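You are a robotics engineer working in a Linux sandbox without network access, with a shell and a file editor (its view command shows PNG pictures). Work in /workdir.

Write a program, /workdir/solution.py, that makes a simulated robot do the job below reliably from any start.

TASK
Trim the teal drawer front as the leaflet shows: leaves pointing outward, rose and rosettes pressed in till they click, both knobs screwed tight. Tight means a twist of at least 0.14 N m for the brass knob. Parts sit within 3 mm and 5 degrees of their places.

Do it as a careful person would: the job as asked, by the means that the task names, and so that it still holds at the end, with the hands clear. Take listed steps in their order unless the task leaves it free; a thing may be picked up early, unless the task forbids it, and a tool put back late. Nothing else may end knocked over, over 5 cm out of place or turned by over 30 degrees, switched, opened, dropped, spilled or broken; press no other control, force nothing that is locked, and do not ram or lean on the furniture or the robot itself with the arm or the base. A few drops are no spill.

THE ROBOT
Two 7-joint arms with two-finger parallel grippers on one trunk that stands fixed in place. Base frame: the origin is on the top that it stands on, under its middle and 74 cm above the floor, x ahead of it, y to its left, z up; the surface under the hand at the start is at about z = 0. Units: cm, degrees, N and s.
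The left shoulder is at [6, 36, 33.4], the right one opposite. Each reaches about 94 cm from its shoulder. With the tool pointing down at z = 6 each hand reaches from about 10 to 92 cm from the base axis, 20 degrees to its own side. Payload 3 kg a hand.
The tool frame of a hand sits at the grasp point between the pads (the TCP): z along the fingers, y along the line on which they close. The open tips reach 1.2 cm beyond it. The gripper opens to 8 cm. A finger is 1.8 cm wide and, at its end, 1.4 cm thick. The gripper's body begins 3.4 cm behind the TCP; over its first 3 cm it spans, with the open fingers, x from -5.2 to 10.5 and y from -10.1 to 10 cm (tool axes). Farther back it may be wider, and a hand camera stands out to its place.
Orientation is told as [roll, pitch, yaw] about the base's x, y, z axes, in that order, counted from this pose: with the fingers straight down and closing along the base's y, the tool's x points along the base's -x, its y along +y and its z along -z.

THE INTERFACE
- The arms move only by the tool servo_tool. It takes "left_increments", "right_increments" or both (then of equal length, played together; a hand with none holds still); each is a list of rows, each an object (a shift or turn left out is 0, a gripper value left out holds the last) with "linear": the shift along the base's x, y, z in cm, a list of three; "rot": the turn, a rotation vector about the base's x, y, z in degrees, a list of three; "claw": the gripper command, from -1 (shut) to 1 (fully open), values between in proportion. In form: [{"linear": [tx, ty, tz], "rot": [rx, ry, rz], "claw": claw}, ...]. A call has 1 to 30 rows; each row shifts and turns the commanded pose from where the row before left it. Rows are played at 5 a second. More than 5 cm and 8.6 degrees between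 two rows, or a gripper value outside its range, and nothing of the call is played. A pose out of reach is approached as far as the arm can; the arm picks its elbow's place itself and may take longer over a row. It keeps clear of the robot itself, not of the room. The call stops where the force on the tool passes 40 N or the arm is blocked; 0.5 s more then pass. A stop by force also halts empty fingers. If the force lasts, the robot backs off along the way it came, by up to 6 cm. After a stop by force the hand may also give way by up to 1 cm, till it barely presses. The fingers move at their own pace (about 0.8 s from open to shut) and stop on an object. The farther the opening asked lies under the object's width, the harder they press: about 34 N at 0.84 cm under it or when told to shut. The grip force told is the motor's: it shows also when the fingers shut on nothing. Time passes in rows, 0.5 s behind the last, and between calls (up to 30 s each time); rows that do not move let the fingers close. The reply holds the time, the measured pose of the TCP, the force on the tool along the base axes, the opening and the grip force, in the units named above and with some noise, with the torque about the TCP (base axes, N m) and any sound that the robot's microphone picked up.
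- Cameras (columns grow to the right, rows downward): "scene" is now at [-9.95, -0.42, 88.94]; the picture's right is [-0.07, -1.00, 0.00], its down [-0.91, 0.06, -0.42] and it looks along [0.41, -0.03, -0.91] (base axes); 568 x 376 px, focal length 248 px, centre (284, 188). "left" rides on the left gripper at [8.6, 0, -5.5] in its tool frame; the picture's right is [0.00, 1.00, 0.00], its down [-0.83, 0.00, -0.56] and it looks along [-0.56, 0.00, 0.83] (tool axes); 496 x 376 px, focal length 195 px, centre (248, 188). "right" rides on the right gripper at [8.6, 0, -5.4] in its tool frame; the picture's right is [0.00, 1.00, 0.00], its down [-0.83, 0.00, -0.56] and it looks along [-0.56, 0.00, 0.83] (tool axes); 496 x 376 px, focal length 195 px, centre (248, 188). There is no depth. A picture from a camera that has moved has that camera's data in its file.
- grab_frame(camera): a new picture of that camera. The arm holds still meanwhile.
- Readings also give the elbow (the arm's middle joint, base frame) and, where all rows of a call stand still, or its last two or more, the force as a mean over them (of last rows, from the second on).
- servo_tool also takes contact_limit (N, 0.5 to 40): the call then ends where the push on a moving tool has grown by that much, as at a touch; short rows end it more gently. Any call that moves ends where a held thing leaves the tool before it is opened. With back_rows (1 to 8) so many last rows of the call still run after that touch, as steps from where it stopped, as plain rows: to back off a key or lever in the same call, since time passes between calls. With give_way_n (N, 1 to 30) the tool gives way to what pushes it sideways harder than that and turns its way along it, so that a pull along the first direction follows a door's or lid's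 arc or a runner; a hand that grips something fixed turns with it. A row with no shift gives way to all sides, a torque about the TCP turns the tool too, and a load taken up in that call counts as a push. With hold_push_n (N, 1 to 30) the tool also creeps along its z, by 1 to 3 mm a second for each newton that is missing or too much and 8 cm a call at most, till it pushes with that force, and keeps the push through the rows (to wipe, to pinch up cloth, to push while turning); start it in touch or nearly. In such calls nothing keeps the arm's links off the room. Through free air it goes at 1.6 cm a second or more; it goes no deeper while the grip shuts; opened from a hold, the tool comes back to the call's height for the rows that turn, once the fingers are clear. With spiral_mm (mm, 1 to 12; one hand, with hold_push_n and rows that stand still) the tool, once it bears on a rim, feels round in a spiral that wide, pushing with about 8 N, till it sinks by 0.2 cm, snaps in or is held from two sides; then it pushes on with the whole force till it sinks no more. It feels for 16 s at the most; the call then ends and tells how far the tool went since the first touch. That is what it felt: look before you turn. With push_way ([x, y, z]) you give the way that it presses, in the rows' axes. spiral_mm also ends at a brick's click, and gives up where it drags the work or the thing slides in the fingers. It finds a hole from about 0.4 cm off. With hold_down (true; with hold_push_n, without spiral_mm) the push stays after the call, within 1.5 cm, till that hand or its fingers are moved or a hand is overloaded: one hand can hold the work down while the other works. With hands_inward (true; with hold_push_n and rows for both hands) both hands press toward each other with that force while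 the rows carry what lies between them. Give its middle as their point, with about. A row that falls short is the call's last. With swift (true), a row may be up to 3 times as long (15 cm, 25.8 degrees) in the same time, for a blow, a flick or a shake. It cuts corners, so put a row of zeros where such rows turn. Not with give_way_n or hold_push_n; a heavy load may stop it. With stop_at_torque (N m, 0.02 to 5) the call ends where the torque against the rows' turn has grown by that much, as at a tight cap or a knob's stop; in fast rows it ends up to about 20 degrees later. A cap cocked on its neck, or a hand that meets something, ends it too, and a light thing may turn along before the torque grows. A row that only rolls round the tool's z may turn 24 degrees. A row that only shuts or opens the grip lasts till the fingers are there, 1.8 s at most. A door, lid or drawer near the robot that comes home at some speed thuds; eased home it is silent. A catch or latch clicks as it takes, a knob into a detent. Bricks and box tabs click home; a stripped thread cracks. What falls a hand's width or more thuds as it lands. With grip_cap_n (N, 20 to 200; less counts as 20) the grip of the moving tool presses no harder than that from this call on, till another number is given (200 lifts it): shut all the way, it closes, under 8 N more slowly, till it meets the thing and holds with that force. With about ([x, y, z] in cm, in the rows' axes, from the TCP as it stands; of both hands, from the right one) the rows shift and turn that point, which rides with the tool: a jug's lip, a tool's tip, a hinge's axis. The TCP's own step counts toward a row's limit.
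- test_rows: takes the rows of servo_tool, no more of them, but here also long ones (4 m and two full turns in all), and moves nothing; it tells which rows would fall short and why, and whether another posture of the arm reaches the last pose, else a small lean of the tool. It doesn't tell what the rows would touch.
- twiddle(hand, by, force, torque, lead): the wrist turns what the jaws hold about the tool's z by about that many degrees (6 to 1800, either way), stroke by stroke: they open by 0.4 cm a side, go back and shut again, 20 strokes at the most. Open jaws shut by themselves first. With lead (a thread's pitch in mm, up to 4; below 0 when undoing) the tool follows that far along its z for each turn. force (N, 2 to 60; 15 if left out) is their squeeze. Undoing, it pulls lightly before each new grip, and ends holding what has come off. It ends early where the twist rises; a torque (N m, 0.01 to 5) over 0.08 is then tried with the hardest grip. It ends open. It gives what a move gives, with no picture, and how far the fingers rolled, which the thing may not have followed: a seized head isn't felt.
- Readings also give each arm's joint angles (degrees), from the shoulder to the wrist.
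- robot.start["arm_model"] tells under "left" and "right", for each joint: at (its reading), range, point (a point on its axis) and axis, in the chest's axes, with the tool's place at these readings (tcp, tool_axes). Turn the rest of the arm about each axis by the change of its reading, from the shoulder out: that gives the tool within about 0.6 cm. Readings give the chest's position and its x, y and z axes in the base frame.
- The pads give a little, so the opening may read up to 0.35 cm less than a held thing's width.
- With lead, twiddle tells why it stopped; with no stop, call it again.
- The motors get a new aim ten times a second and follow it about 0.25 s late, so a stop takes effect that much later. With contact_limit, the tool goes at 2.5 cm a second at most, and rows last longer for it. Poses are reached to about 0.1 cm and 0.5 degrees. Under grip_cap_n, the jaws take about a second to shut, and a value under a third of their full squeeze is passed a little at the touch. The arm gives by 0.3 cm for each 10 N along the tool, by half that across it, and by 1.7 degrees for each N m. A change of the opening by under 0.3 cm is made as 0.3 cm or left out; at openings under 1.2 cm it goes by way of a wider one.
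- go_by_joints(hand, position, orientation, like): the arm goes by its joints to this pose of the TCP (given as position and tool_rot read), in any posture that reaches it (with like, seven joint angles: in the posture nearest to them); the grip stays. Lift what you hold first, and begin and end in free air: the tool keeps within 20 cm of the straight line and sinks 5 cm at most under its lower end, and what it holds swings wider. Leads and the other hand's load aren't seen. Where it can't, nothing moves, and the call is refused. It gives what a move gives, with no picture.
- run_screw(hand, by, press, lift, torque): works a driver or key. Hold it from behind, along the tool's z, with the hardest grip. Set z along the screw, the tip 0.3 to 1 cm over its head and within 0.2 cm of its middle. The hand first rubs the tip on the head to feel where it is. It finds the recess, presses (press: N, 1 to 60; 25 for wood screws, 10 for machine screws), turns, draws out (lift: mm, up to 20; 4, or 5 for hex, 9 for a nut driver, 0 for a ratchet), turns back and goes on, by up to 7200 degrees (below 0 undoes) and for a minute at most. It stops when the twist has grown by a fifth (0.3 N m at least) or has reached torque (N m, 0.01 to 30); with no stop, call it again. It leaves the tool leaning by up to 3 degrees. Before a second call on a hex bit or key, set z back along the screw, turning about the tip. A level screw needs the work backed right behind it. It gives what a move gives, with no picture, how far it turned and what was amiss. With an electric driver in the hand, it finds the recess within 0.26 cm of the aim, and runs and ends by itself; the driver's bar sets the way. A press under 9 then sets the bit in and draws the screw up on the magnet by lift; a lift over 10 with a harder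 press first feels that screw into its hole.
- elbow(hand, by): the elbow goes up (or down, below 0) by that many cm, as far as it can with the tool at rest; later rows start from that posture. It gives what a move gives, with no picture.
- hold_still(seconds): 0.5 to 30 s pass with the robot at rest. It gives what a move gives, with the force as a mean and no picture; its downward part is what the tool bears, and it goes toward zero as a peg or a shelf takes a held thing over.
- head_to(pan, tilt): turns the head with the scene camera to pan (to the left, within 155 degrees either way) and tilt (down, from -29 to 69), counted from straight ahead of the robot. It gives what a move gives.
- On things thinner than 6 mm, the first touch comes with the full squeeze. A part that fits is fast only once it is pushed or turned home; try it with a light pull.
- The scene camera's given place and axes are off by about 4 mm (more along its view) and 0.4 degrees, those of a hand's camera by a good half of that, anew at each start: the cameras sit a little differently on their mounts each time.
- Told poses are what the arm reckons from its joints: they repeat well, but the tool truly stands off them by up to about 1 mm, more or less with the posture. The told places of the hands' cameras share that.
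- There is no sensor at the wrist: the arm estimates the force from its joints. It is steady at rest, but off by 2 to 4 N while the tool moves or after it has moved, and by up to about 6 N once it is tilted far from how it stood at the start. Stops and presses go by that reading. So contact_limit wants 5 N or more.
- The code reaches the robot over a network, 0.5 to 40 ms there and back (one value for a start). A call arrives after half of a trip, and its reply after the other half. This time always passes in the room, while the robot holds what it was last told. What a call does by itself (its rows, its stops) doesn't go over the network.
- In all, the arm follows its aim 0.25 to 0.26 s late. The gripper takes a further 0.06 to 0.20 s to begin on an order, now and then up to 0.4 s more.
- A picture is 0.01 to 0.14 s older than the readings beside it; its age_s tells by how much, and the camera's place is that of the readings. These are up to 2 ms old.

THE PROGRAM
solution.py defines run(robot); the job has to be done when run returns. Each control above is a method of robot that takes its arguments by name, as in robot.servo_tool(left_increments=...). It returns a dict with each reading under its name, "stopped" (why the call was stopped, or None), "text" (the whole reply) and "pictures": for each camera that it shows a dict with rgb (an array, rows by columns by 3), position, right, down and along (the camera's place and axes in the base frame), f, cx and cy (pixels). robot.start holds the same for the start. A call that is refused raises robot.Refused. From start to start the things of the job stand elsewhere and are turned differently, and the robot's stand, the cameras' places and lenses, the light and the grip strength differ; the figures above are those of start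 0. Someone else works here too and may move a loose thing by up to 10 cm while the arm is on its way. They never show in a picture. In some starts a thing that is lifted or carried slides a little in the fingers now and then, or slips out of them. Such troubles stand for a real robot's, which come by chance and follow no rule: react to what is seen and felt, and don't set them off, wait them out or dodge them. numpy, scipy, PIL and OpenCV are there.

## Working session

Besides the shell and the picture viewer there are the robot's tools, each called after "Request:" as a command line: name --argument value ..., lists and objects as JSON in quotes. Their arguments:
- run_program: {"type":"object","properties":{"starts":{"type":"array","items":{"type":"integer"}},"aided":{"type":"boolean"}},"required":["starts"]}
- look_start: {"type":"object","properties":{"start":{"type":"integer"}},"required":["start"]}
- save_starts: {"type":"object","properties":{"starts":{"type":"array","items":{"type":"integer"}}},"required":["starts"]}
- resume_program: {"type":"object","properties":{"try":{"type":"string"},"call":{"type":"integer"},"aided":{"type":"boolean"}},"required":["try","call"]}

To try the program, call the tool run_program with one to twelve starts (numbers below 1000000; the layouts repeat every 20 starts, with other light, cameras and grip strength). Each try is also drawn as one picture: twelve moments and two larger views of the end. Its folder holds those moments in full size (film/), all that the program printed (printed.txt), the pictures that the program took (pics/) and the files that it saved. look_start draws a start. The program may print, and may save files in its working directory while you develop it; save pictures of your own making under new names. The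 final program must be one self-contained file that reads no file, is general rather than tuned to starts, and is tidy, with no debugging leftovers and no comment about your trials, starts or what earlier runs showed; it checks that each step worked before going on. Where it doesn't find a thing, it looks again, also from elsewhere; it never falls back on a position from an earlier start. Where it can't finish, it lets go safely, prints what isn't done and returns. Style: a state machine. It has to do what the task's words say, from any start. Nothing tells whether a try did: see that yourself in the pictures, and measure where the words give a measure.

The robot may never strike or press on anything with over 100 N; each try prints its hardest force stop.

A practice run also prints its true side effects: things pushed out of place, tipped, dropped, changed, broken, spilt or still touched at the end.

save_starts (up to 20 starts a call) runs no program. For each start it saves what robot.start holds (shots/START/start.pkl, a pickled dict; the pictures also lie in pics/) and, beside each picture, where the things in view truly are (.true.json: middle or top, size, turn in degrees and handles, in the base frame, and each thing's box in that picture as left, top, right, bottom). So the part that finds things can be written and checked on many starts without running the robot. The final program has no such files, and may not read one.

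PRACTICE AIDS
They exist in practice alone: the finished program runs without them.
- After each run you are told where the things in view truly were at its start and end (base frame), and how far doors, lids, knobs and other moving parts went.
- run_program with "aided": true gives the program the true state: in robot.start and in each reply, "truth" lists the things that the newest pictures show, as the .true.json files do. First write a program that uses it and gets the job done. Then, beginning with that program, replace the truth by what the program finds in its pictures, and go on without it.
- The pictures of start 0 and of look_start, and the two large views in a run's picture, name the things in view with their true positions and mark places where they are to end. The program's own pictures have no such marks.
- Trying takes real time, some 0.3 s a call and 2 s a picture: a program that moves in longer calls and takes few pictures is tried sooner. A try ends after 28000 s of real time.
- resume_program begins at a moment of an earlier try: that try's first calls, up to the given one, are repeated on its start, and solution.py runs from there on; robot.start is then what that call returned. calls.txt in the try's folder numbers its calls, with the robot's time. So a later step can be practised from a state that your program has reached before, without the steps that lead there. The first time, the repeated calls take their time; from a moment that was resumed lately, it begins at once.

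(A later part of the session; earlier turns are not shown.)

View /workdir/v/scenes1.png

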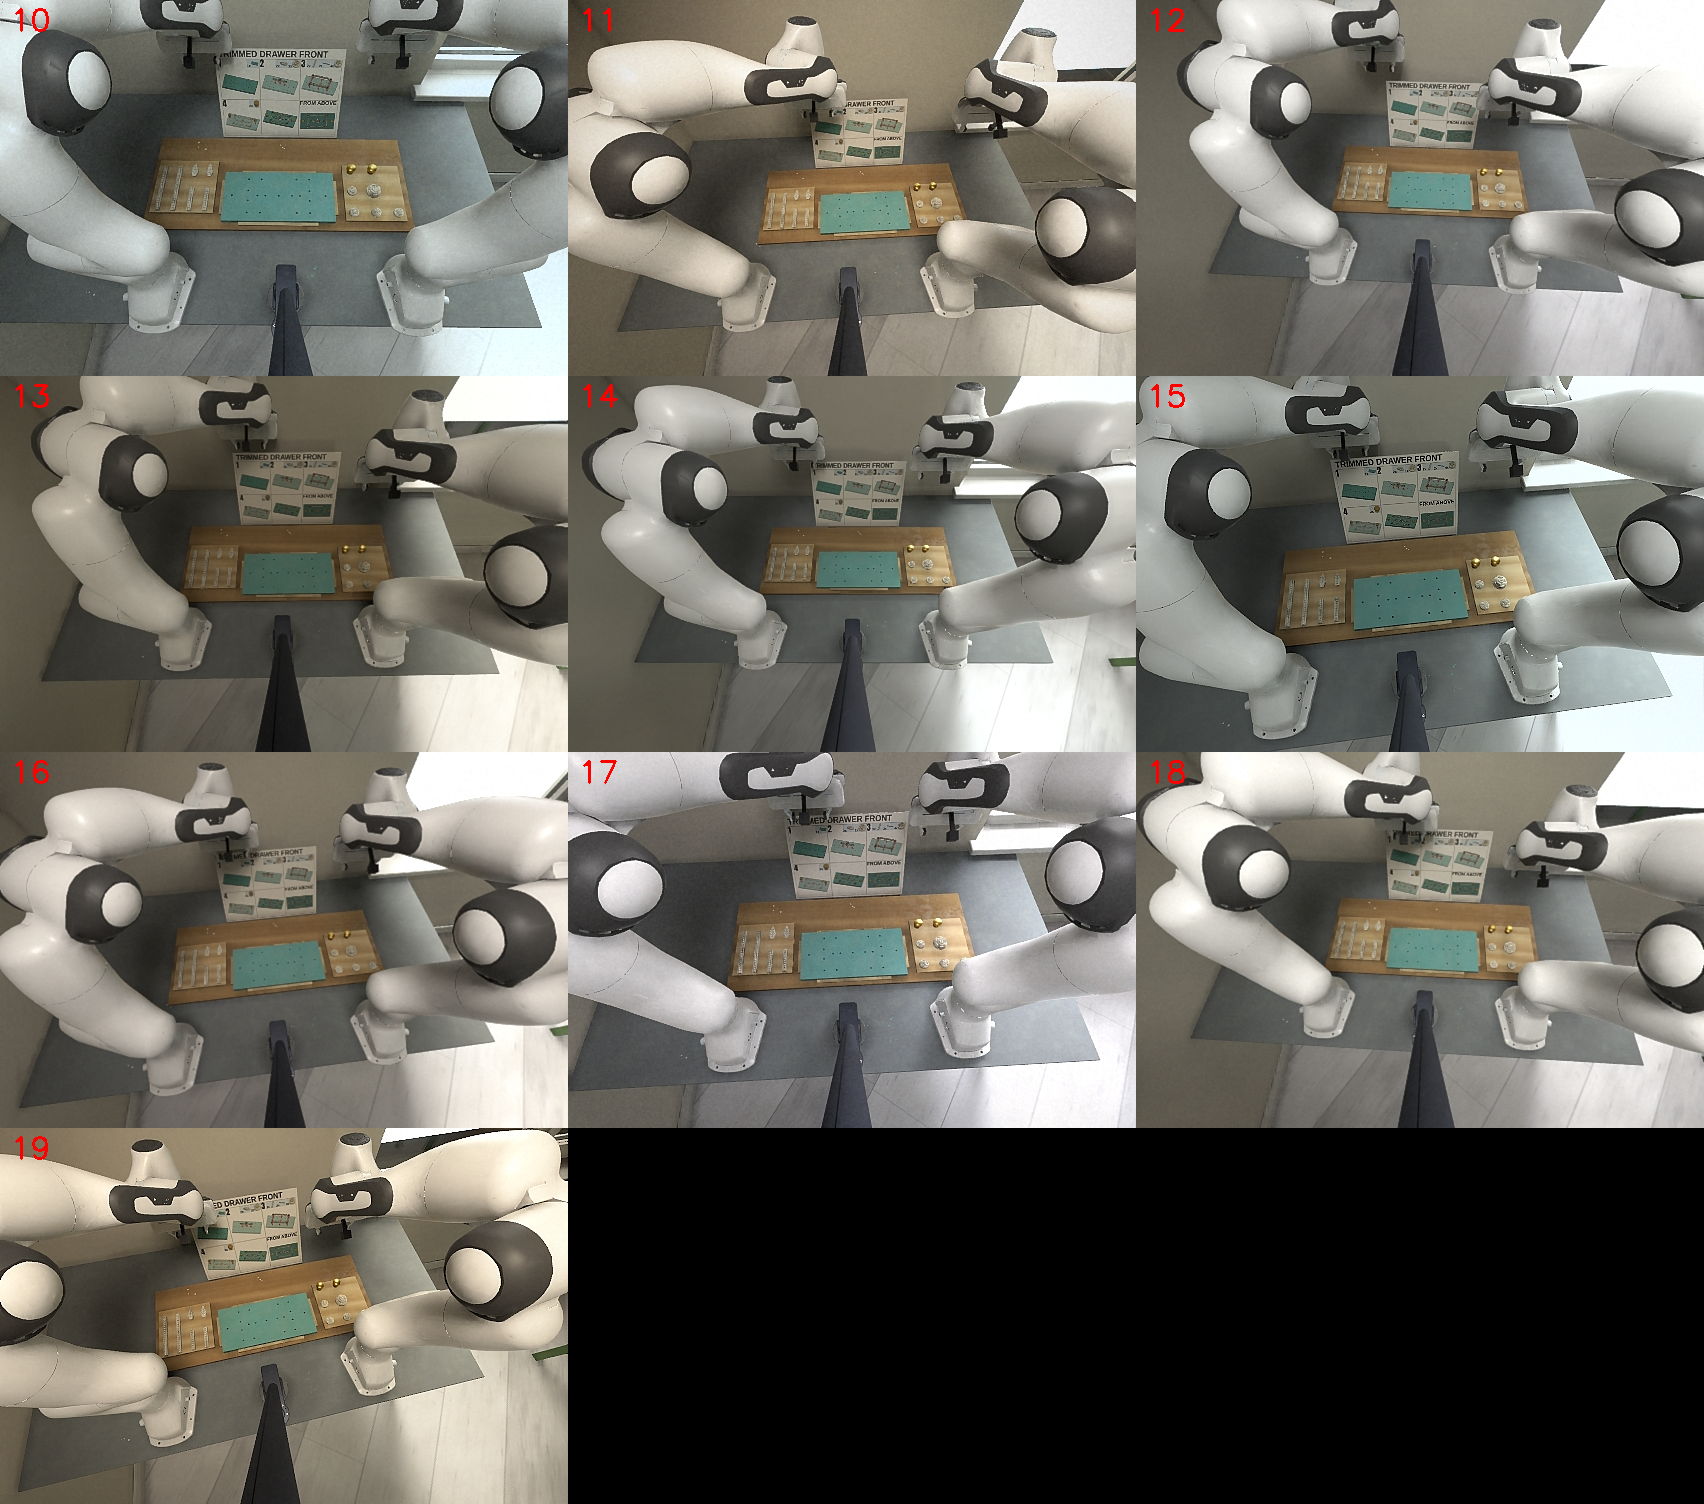

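```bash
cd /workdir; mkdir -p dev; cat > dev/base.py <<'EOF'
import numpy as np, cv2, pickle
from scipy.spatial.transform import Rotation as Rot
R0=np.diag([-1.,1.,-1.])
def rot_of(rpy): return Rot.from_euler('xyz',rpy,degrees=True).as_matrix()@R0
class B:
    def __init__(s,robot):
        s.r=robot; s.last=robot.start; s.n=0
    def call(s,name,**k):
        o=getattr(s.r,name)(**k)
        if 'left_position' in o: s.last=o
        return o
    def pose(s,h): return np.array(s.last[h+'_position']),rot_of(s.last[h+'_tool_rot'])
    def go(s,h,p,rpy=(0,0,0),claw=None,step=4.0,**k):
        p0,Ra=s.pose(h); d=np.array(p,float)-p0
        w=Rot.from_matrix(rot_of(rpy)@Ra.T).as_rotvec(degrees=True)
        n=max(1,int(np.ceil(max(np.linalg.norm(d)/step,np.linalg.norm(w)/8))))
        row={'linear':list(d/n),'rot':list(w/n)}
        if claw is not None: row['claw']=claw
        rows=[row]*n
        while rows:
            o=s.call('servo_tool',**{h+'_increments':rows[:30]},**k); rows=rows[30:]
            if o['stopped']: print('STOP',o['stopped']); break
        print(h,'go',np.round(p,2),rpy,'->',o[h+'_position'],o[h+'_tool_rot'],o[h+'_contact_force'],o[h+'_finger_gap'],o[h+'_joint angles'],list(o.get('pictures',{})))
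        return o
    def shot(s,c,name):
        o=s.call('grab_frame',camera=c)
        p=o['pictures'][c]
        pickle.dump({k:v for k,v in o.items()},open(name+'.pkl','wb'))
        return p
EOF
cat dev/base.py > solution.py; cat >> solution.py <<'EOF'
def run(robot):
    b=B(robot)
    print([a for a in dir(robot) if not a.startswith('_')])
    o=b.go('left',[50,30,34]); print(o['text'])
    # leaflet: board (37.5,-2.5), leaflet centre (66,-2.5,13.3)
    o=b.go('right',[45,-30,34])
    c=np.array([66,-2.5,13.3]); n=np.array([-.81,0,.59]); up=np.array([.59,0,.81])
    def view(h,target,dist,pitch,name):
        R=rot_of([0,pitch,0]); al=R@np.array([-.56,0,.83]); cam=target-al*dist
        b.go(h,cam-R@np.array([8.6,0,-5.5]),[0,pitch,0]); b.shot(h,name)
    view('right',c+up*3,30,-20,'leaf_all')
    for j,v in enumerate([7,-5]):
        for i,y in enumerate([13,0,-13]):
            view('right',c+up*(v+1.5)+[0,y,0],17,-20,f'leaf_{j}{i}')
    b.go('right',[45,-10,25])
    b.go('right',[38,-2.5,16]); b.shot('right','front')
    b.go('right',[38,-32,14]); b.shot('right','rtray')
    b.go('right',[34,-33.5,9]); b.shot('right','rtray2')
    b.go('right',[41,-30,9]); b.shot('right','rtray3')
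    b.go('left',[38,28,14]); b.shot('left','ltray')
    b.go('left',[41,24,8]); b.shot('left','ltray2')
    o=b.go('left',[32,24,8]); b.shot('left','ltray3')
    print(o['text'])
EOF
```

```text
(no output)
```

Request:
run_program --starts '[7]' --aided true

```text
start 7: the program ran to its end; ended at 33 s after 31 calls; force stops 0; side effects: none; picture: runs/003_start7/film.png
truly, at the start (base frame, cm): long beaded moulding middle [33.5, 36.0, 3.0], turned 0.0 degrees; long beaded moulding middle [33.5, 31.0, 3.0], turned 0.0 degrees; short beaded moulding middle [29.5, 26.0, 3.0], turned 0.0 degrees; short beaded moulding middle [29.5, 21.0, 3.0], turned 0.0 degrees; cast leaf middle [40.3, 26.0, 2.9], turned 0.0 degrees; cast leaf middle [40.3, 21.0, 2.9], turned 0.0 degrees; small cast rosette middle [25.5, -26.5, 3.3], turned -90.0 degrees; small cast rosette middle [25.5, -33.5, 3.3], turned -90.0 degrees; small cast rosette middle [25.5, -40.5, 3.3], turned -90.0 degrees; small cast rosette middle [33.0, -26.5, 3.3], turned -90.0 degrees; large cast rose middle [33.0, -33.5, 3.6], turned -90.0 degrees; brass knob middle [40.5, -26.5, 3.9], turned -90.0 degrees; brass knob middle [40.5, -33.5, 3.9], turned -90.0 degrees; drawer front leaflet middle [66.0, -2.5, 13.3], turned -90.0 degrees; trim carrying board middle [37.5, -2.5, 1.4], turned -90.0 degrees; drawer front middle [31.0, -2.5, 2.4], turned -90.0 degrees
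truly, at the end (base frame, cm): long beaded moulding middle [33.5, 36.0, 3.0], turned 0.0 degrees; long beaded moulding middle [33.5, 31.0, 3.0], turned 0.0 degrees; short beaded moulding middle [29.5, 26.0, 3.0], turned 0.0 degrees; short beaded moulding middle [29.5, 21.0, 3.0], turned 0.0 degrees; cast leaf middle [40.3, 26.0, 2.9], turned 0.0 degrees; cast leaf middle [40.3, 21.0, 2.9], turned 0.0 degrees; small cast rosette middle [25.5, -26.5, 3.3], turned -90.0 degrees; small cast rosette middle [25.5, -33.5, 3.3], turned -90.0 degrees; small cast rosette middle [25.5, -40.5, 3.3], turned -90.0 degrees; small cast rosette middle [33.0, -26.5, 3.3], turned -90.0 degrees; large cast rose middle [33.0, -33.5, 3.6], turned -90.0 degrees; brass knob middle [40.5, -26.5, 3.9], turned -90.0 degrees; brass knob middle [40.5, -33.5, 3.9], turned -90.0 degrees; drawer front middle [31.0, -2.5, 2.4], turned -90.0 degrees; trim carrying board middle [37.5, -2.5, 1.4], turned -90.0 degrees; drawer front leaflet middle [66.0, -2.5, 13.3], turned -90.0 degrees
] -> [67.2, -15.34, 28.0] [0.3, -19.9, 0.0] [-1.2, -1.0, -0.6] 8.0 [-4.1, 13.2, 24.2, 116.6, -20.7, 33.8, 34.1] []
right go [60.13 10.5  18.24] [0, -20, 0] -> [60.23, 10.38, 18.3] [-0.4, -20.1, 0.1] [-0.8, 0.0, -0.4] 8.0 [23.3, 34.5, 21.8, 98.1, -40.7, 40.7, 69.5] []
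right go [60.13 -2.5  18.24] [0, -20, 0] -> [60.02, -2.37, 18.22] [0.0, -19.9, 0.0] [-0.5, 0.1, -0.3] 8.0 [10.3, 22.5, 22.5, 118.2, -40.0, 29.1, 63.4] []
right go [ 60.13 -15.5   18.24] [0, -20, 0] -> [60.19, -15.51, 18.24] [0.3, -20.0, 0.1] [-0.8, -0.1, 0.2] 8.0 [-2.0, 13.7, 21.1, 132.1, -34.6, 18.8, 48.9] []
right go [ 45 -10  25] (0, 0, 0) -> [44.97, -10.11, 24.94] [-0.2, -0.1, -0.3] [0.2, 0.6, -2.4] 8.0 [0.5, -8.5, 33.0, 140.0, 6.0, 47.2, 29.4] []
right go [38.  -2.5 16. ] (0, 0, 0) -> [38.0, -2.45, 16.02] [0.1, -0.1, 0.1] [-0.1, -0.8, -0.1] 8.0 [5.9, 3.8, 40.0, 144.4, -4.5, 32.7, 49.5] []
right go [ 38 -32  14] (0, 0, 0) -> [38.02, -32.0, 14.0] [0.5, 0.0, 0.2] [-0.9, 0.3, -1.5] 8.0 [-7.8, -15.5, 18.1, 169.9, 12.3, 25.3, -1.7] []
right go [ 34.  -33.5   9. ] (0, 0, 0) -> [34.0, -33.48, 8.96] [-0.3, 0.1, 0.2] [0.0, -1.1, -1.8] 8.0 [-47.0, -13.0, 67.4, 173.8, 46.3, 16.4, -25.5] []
right go [ 41 -30   9] (0, 0, 0) -> [41.04, -29.99, 9.1] [-0.2, 0.2, -0.3] [-1.2, -0.3, 0.8] 8.0 [-91.5, -6.3, 106.9, 163.1, 21.4, 16.4, -4.9] []
left go [38 28 14] (0, 0, 0) -> [38.0, 28.1, 14.02] [0.0, -0.1, 0.1] [0.9, 2.4, 2.4] 8.0 [12.0, -13.8, 2.2, 168.9, 1.2, 24.8, 13.2] []
left go [41 24  8] (0, 0, 0) -> [40.99, 23.94, 8.02] [0.1, 0.1, 0.0] [-0.7, 1.5, 1.6] 8.0 [13.7, 5.4, 4.8, 160.9, -2.2, 13.9, 20.6] []
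left go [32 24  8] (0, 0, 0) -> [31.98, 24.07, 7.99] [-0.1, -0.2, 0.0] [0.7, 0.5, -0.2] 8.0 [132.7, 30.3, -85.7, 168.6, 75.5, 31.2, -25.3] []
clock: 33.2
left_position: [31.98, 24.07, 7.99]
left_tool_rot: [-0.1, -0.2, 0.0]
left_contact_force: [0.7, 0.5, -0.2]
left_ft_torque: [-0.1, 0.13, 0.18]
left_finger_gap: 8.0
left_finger_force: 0.0
left_joint angles: [132.7, 30.3, -85.7, 168.6, 75.5, 31.2, -25.3]
left_elbow: [0.9, 18.29, 60.4]
right_position: [41.03, -30.01, 9.1]
right_tool_rot: [-0.2, 0.2, -0.3]
right_contact_force: [0.4, -1.3, -1.6]
right_ft_torque: [0.31, 0.02, 0.02]
right_finger_gap: 8.0
right_finger_force: 0.1
right_joint angles: [-91.4, -6.3, 106.8, 163.1, 21.4, 16.3, -4.9]
right_elbow: [14.0, -30.4, 64.5]
left joints allow a turn about the tool's z of: [210.0, -140.0]
chest position: [0.01, 0.01, 33.42]
chest axes: [[1.0, 0.0, 0.0], [0.0, 1.0, 0.0], [0.0, 0.0, 1.0]]
head pan, tilt: [-7.7, 63.7]
```

```bash
cd /workdir; ls runs/003_start7 runs/003_start7/*/; cat runs/003_start7/calls.txt | cut -c1-150 | head -20; head -c 2500 runs/003_start7/printed.txt; cat > dev/show.py <<'EOF'
import sys,pickle,cv2,numpy as np,glob,os
# show.py out.png scale cols rot files...
out,sc,cols,rot=sys.argv[1],float(sys.argv[2]),int(sys.argv[3]),int(sys.argv[4])
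ims=[]
for f in sys.argv[5:]:
    if f.endswith('.pkl'):
        o=pickle.load(open(f,'rb')); im=list(o['pictures'].values())[0]['rgb'][...,::-1]
    else: im=cv2.imread(f)
    if rot: im=im[::-1,::-1]
    im=cv2.resize(np.ascontiguousarray(im),None,fx=sc,fy=sc,interpolation=cv2.INTER_CUBIC)
    cv2.putText(im,os.path.basename(f)[:-4],(5,16),0,.55,(0,0,255),1)
    ims.append(im)
H=max(i.shape[0] for i in ims);W=max(i.shape[1] for i in ims)
ims=[np.pad(i,((0,H-i.shape[0]),(0,W-i.shape[1]),(0,0))) for i in ims]
while len(ims)%cols: ims.append(ims[0]*0)
cv2.imwrite(out,np.vstack([np.hstack(ims[i:i+cols]) for i in range(0,len(ims),cols)]))
EOF
d=$(dirname $(find runs/003_start7 -name leaf_all.pkl)); echo $d; python3 dev/show.py v/a.png 1.3 3 1 $d/leaf_[01]?.pkl
```

```text
runs/003_start7:
calls.txt
film
film.png
front.pkl
leaf_00.pkl
leaf_01.pkl
leaf_02.pkl
leaf_10.pkl
leaf_11.pkl
leaf_12.pkl
leaf_all.pkl
ltray.pkl
ltray2.pkl
ltray3.pkl
pics
printed.txt
rtray.pkl
rtray2.pkl
rtray3.pkl
solution.py

runs/003_start7/film/:
00_0s.png
01_6s.png
02_6s.png
03_12s.png
04_12s.png
05_17s.png
06_17s.png
07_22s.png
08_22s.png
09_28s.png
10_28s.png
11_33s.png

runs/003_start7/pics/:
000_left.json
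000_left.png
000_right.json
000_right.png
000_scene.json
000_scene.png
005_right.json
005_right.png
007_right.json
007_right.png
009_right.json
009_right.png
012_right.json
012_right.png
014_right.json
014_right.png
017_right.json
017_right.png
019_right.json
019_right.png
023_right.json
023_right.png
025_right.json
025_right.png
027_right.json
027_right.png
029_right.json
029_right.png
032_left.json
032_left.png
034_left.json
034_left.png
036_left.json
036_left.png
1 1.4 s servo_tool
2 3.4 s servo_tool
3 6.3 s servo_tool
4 6.4 s grab_frame
5 7.9 s servo_tool
6 8.0 s grab_frame
7 9.4 s servo_tool
8 9.5 s grab_frame
9 11.6 s servo_tool
10 11.6 s grab_frame
11 14.5 s servo_tool
12 14.6 s grab_frame
13 16.6 s servo_tool
14 16.7 s grab_frame
15 18.0 s servo_tool
16 18.1 s grab_frame
17 20.4 s servo_tool
18 21.7 s servo_tool
19 21.7 s grab_frame
20 23.9 s servo_tool
['Refused', 'start']
left go [50 30 34] (0, 0, 0) -> [49.9, 30.03, 33.99] [-0.2, -0.2, 0.0] [2.1, 1.3, 0.7] 8.0 [9.7, -18.5, -1.9, 137.3, -0.5, 60.9, 8.1] []
clock: 1.4
left_position: [49.9, 30.03, 33.99]
left_tool_rot: [-0.2, -0.2, 0.0]
left_contact_force: [2.1, 1.3, 0.7]
left_ft_torque: [-0.23, 0.14, 0.13]
left_finger_gap: 8.0
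left_finger_force: 0.1
left_joint angles: [9.7, -18.5, -1.9, 137.3, -0.5, 60.9, 8.1]
left_elbow: [3.9, 36.62, 66.01]
right_position: [56.6, -35.56, 33.75]
right_tool_rot: [0.0, 0.0, 0.1]
right_contact_force: [1.7, 0.1, -0.1]
right_ft_torque: [0.01, 0.19, 0.05]
right_finger_gap: 8.0
right_finger_force: 0.0
right_joint angles: [-0.4, -7.2, 0.9, 126.1, 0.1, 61.1, 0.3]
right_elbow: [10.21, -35.91, 65.79]
left joints allow a turn about the tool's z of: [260.0, -120.0]
chest position: [0.01, 0.01, 33.42]
chest axes: [[1.0, 0.0001, 0.0001], [-0.0001, 1.0, 0.0], [-0.0001, 0.0, 1.0]]
head pan, tilt: [-7.7, 63.7]
right go [ 45 -30  34] (0, 0, 0) -> [44.97, -30.02, 33.99] [0.0, 0.0, 0.1] [-1.7, -1.8, -0.7] 8.0 [3.2, -27.4, 5.1, 145.0, 2.6, 62.4, 6.4] []
right go [53.43 -2.5  31.16] [0, -20, 0] -> [53.51, -2.59, 31.19] [-0.1, -20.0, 0.0] [-0.9, -0.1, 0.5] 8.0 [8.1, 0.2, 29.0, 126.3, -19.4, 39.1, 50.8] []
right go [67.21 10.5  27.96] [0, -20, 0] -> [67.14, 10.5, 27.83] [-0.3, -19.7, 0.0] [-1.7, -0.9, -0.4] 8.0 [21.0, 37.6, 24.9, 79.6, -34.4, 54.6, 57.0] []
right go [67.21 -2.5  27.96] [0, -20, 0] -> [67.26, -2.48, 28.03] [0.2, -20.3, -0.1] [-2.1, -2.2, 0.5] 8.0 [7.6, 22.9, 25.0, 102.7, -29.4, 41.8, 49.1] []
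right go [ 67.21 -15.5   27.96] [0, -20, 0] -> [67.2, -15.34, 28.0] [0.3, -19.9, 0.0] [-1.2, -1.0, -0.6] 8.0 [-4.1, 13.2, 24.2, 116.6, -20.7, 33.8, 34.1] []
right go [60.13 10.5  18.24] [0, -20, 0] -> [60.23, 10.38, 18.3] [-0.4, -20.1, 0.1] [-0.8, 0.0, -0.4] 8.0 [23.3, 34.5, 21.8, 98.1, -40.7, 40.7, 69.5] []
right go [60.13 -2.5  18.24] [0, -20, 0] -> [60.02, -2.37, 18.22] [0.0, -19.9, 0.0] [-0.5, 0.1, -0.3] 8.0 [10.3, 22.5, 22.5, 118.2, -40.0, 29.1, 63.4] []
right go [ 60.13 -15.5   18.24] [0, -20, 0] -> [60.19, -15.51, 18.24] [0.3, -20.0, 0.1] [-0.8, -0.1, 0.2] 8.0 [-2.0, 13.7, 21.1, 132.1, -34.6, 18.8, 48.9] []
right go [ 45 -10  25] (0, 0, 0) -> [44.97, -10.11, 24.94] [-0.2, -0.1, -0.3] [0.2, 0.6, -2.4] 8.0 [0.5, -8.5, 33.0, 140.0, 6.0, 47.2, 29.4] []
right go [38.  -2.5 16. ] (0, 0, 0) -> [38.0, -2.45, 16.02] [0.1, -0.1, 0.1] [-0.1, -0.8, -0.1] 8.0 [5.9, 3.8, 40.0, 144.4, -4.5, 32.7, 49.5] []
right go [ 38 -32  14] (0, 0, 0) -> [38.02, runs/003_start7
```

View /workdir/v/a.png

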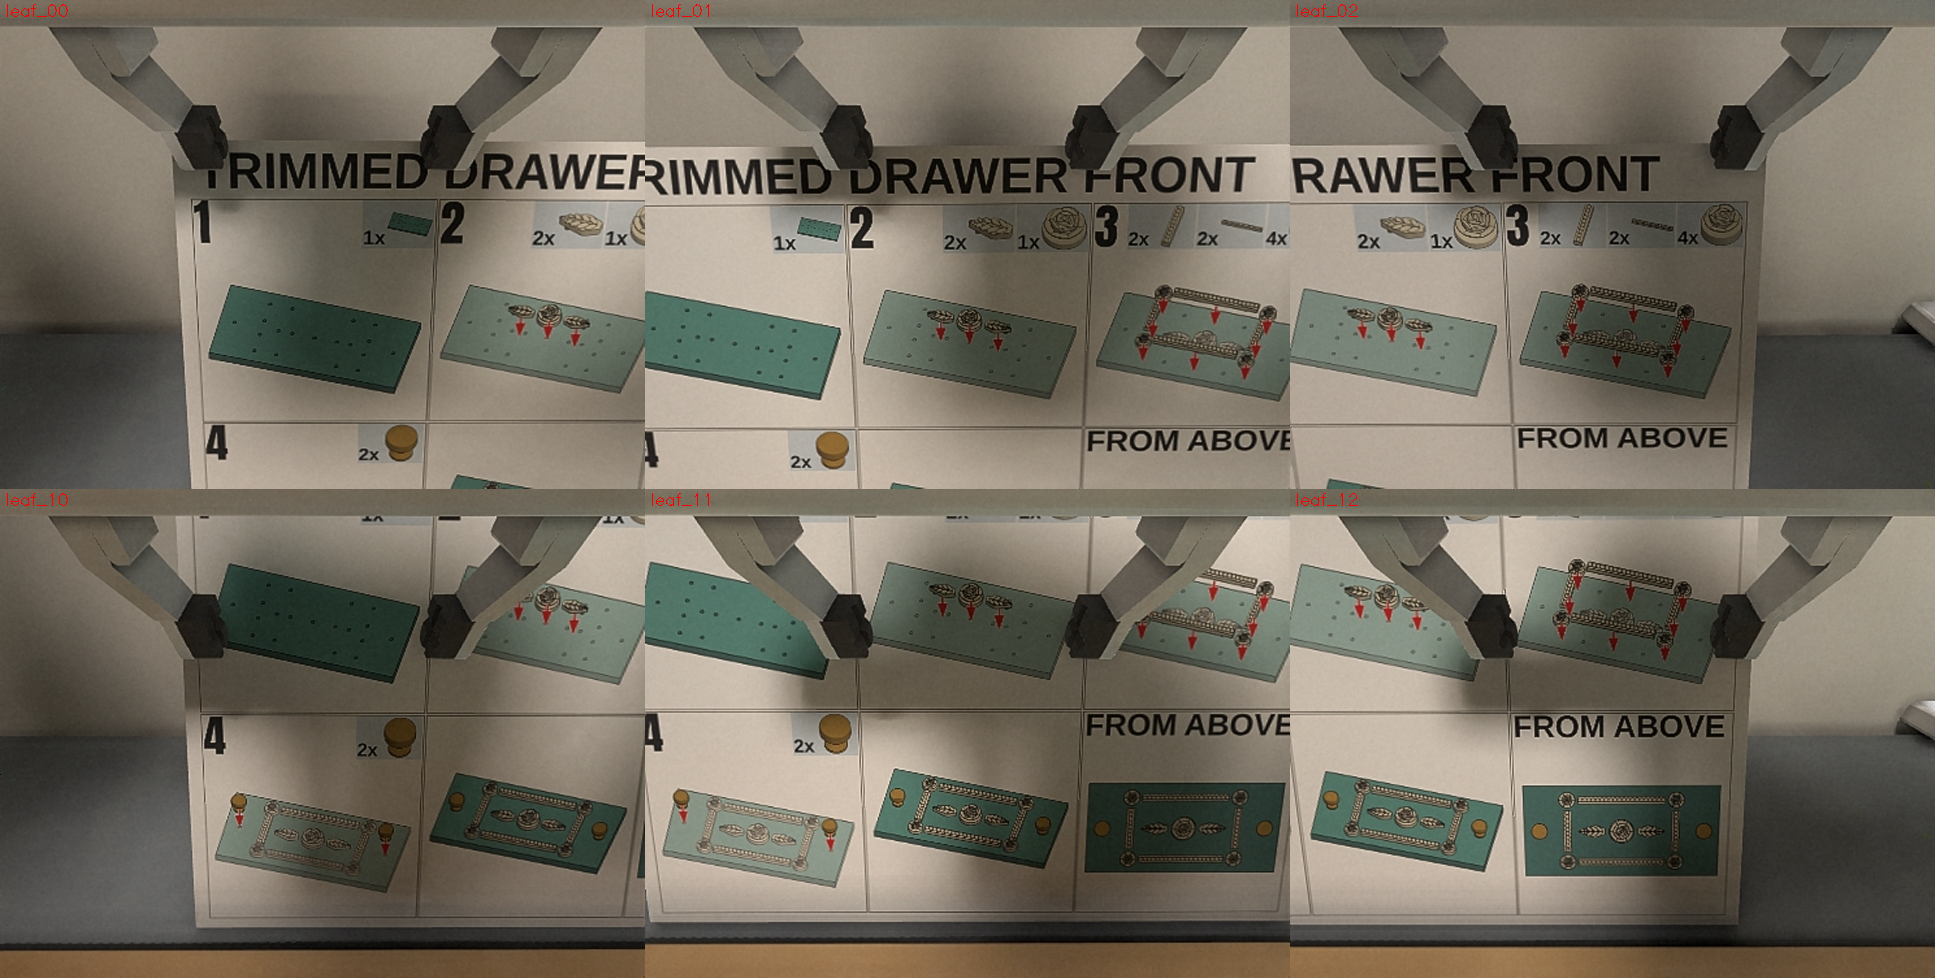

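```bash
cd /workdir; d=runs/003_start7; python3 dev/show.py v/a.png 1.9 2 1 $d/front.pkl $d/rtray.pkl $d/rtray2.pkl $d/rtray3.pkl;  python3 dev/show.py v/b.png 1.9 2 1 $d/ltray.pkl $d/ltray2.pkl $d/ltray3.pkl; python3 -c "
import pickle,cv2
im=pickle.load(open('$d/leaf_12.pkl','rb'))['pictures']['right']['rgb'][::-1,::-1,::-1]
cv2.imwrite('v/c.png',cv2.resize(im[215:310,170:340],None,fx=7,fy=7,interpolation=cv2.INTER_CUBIC))"
```

```text
(no output)
```

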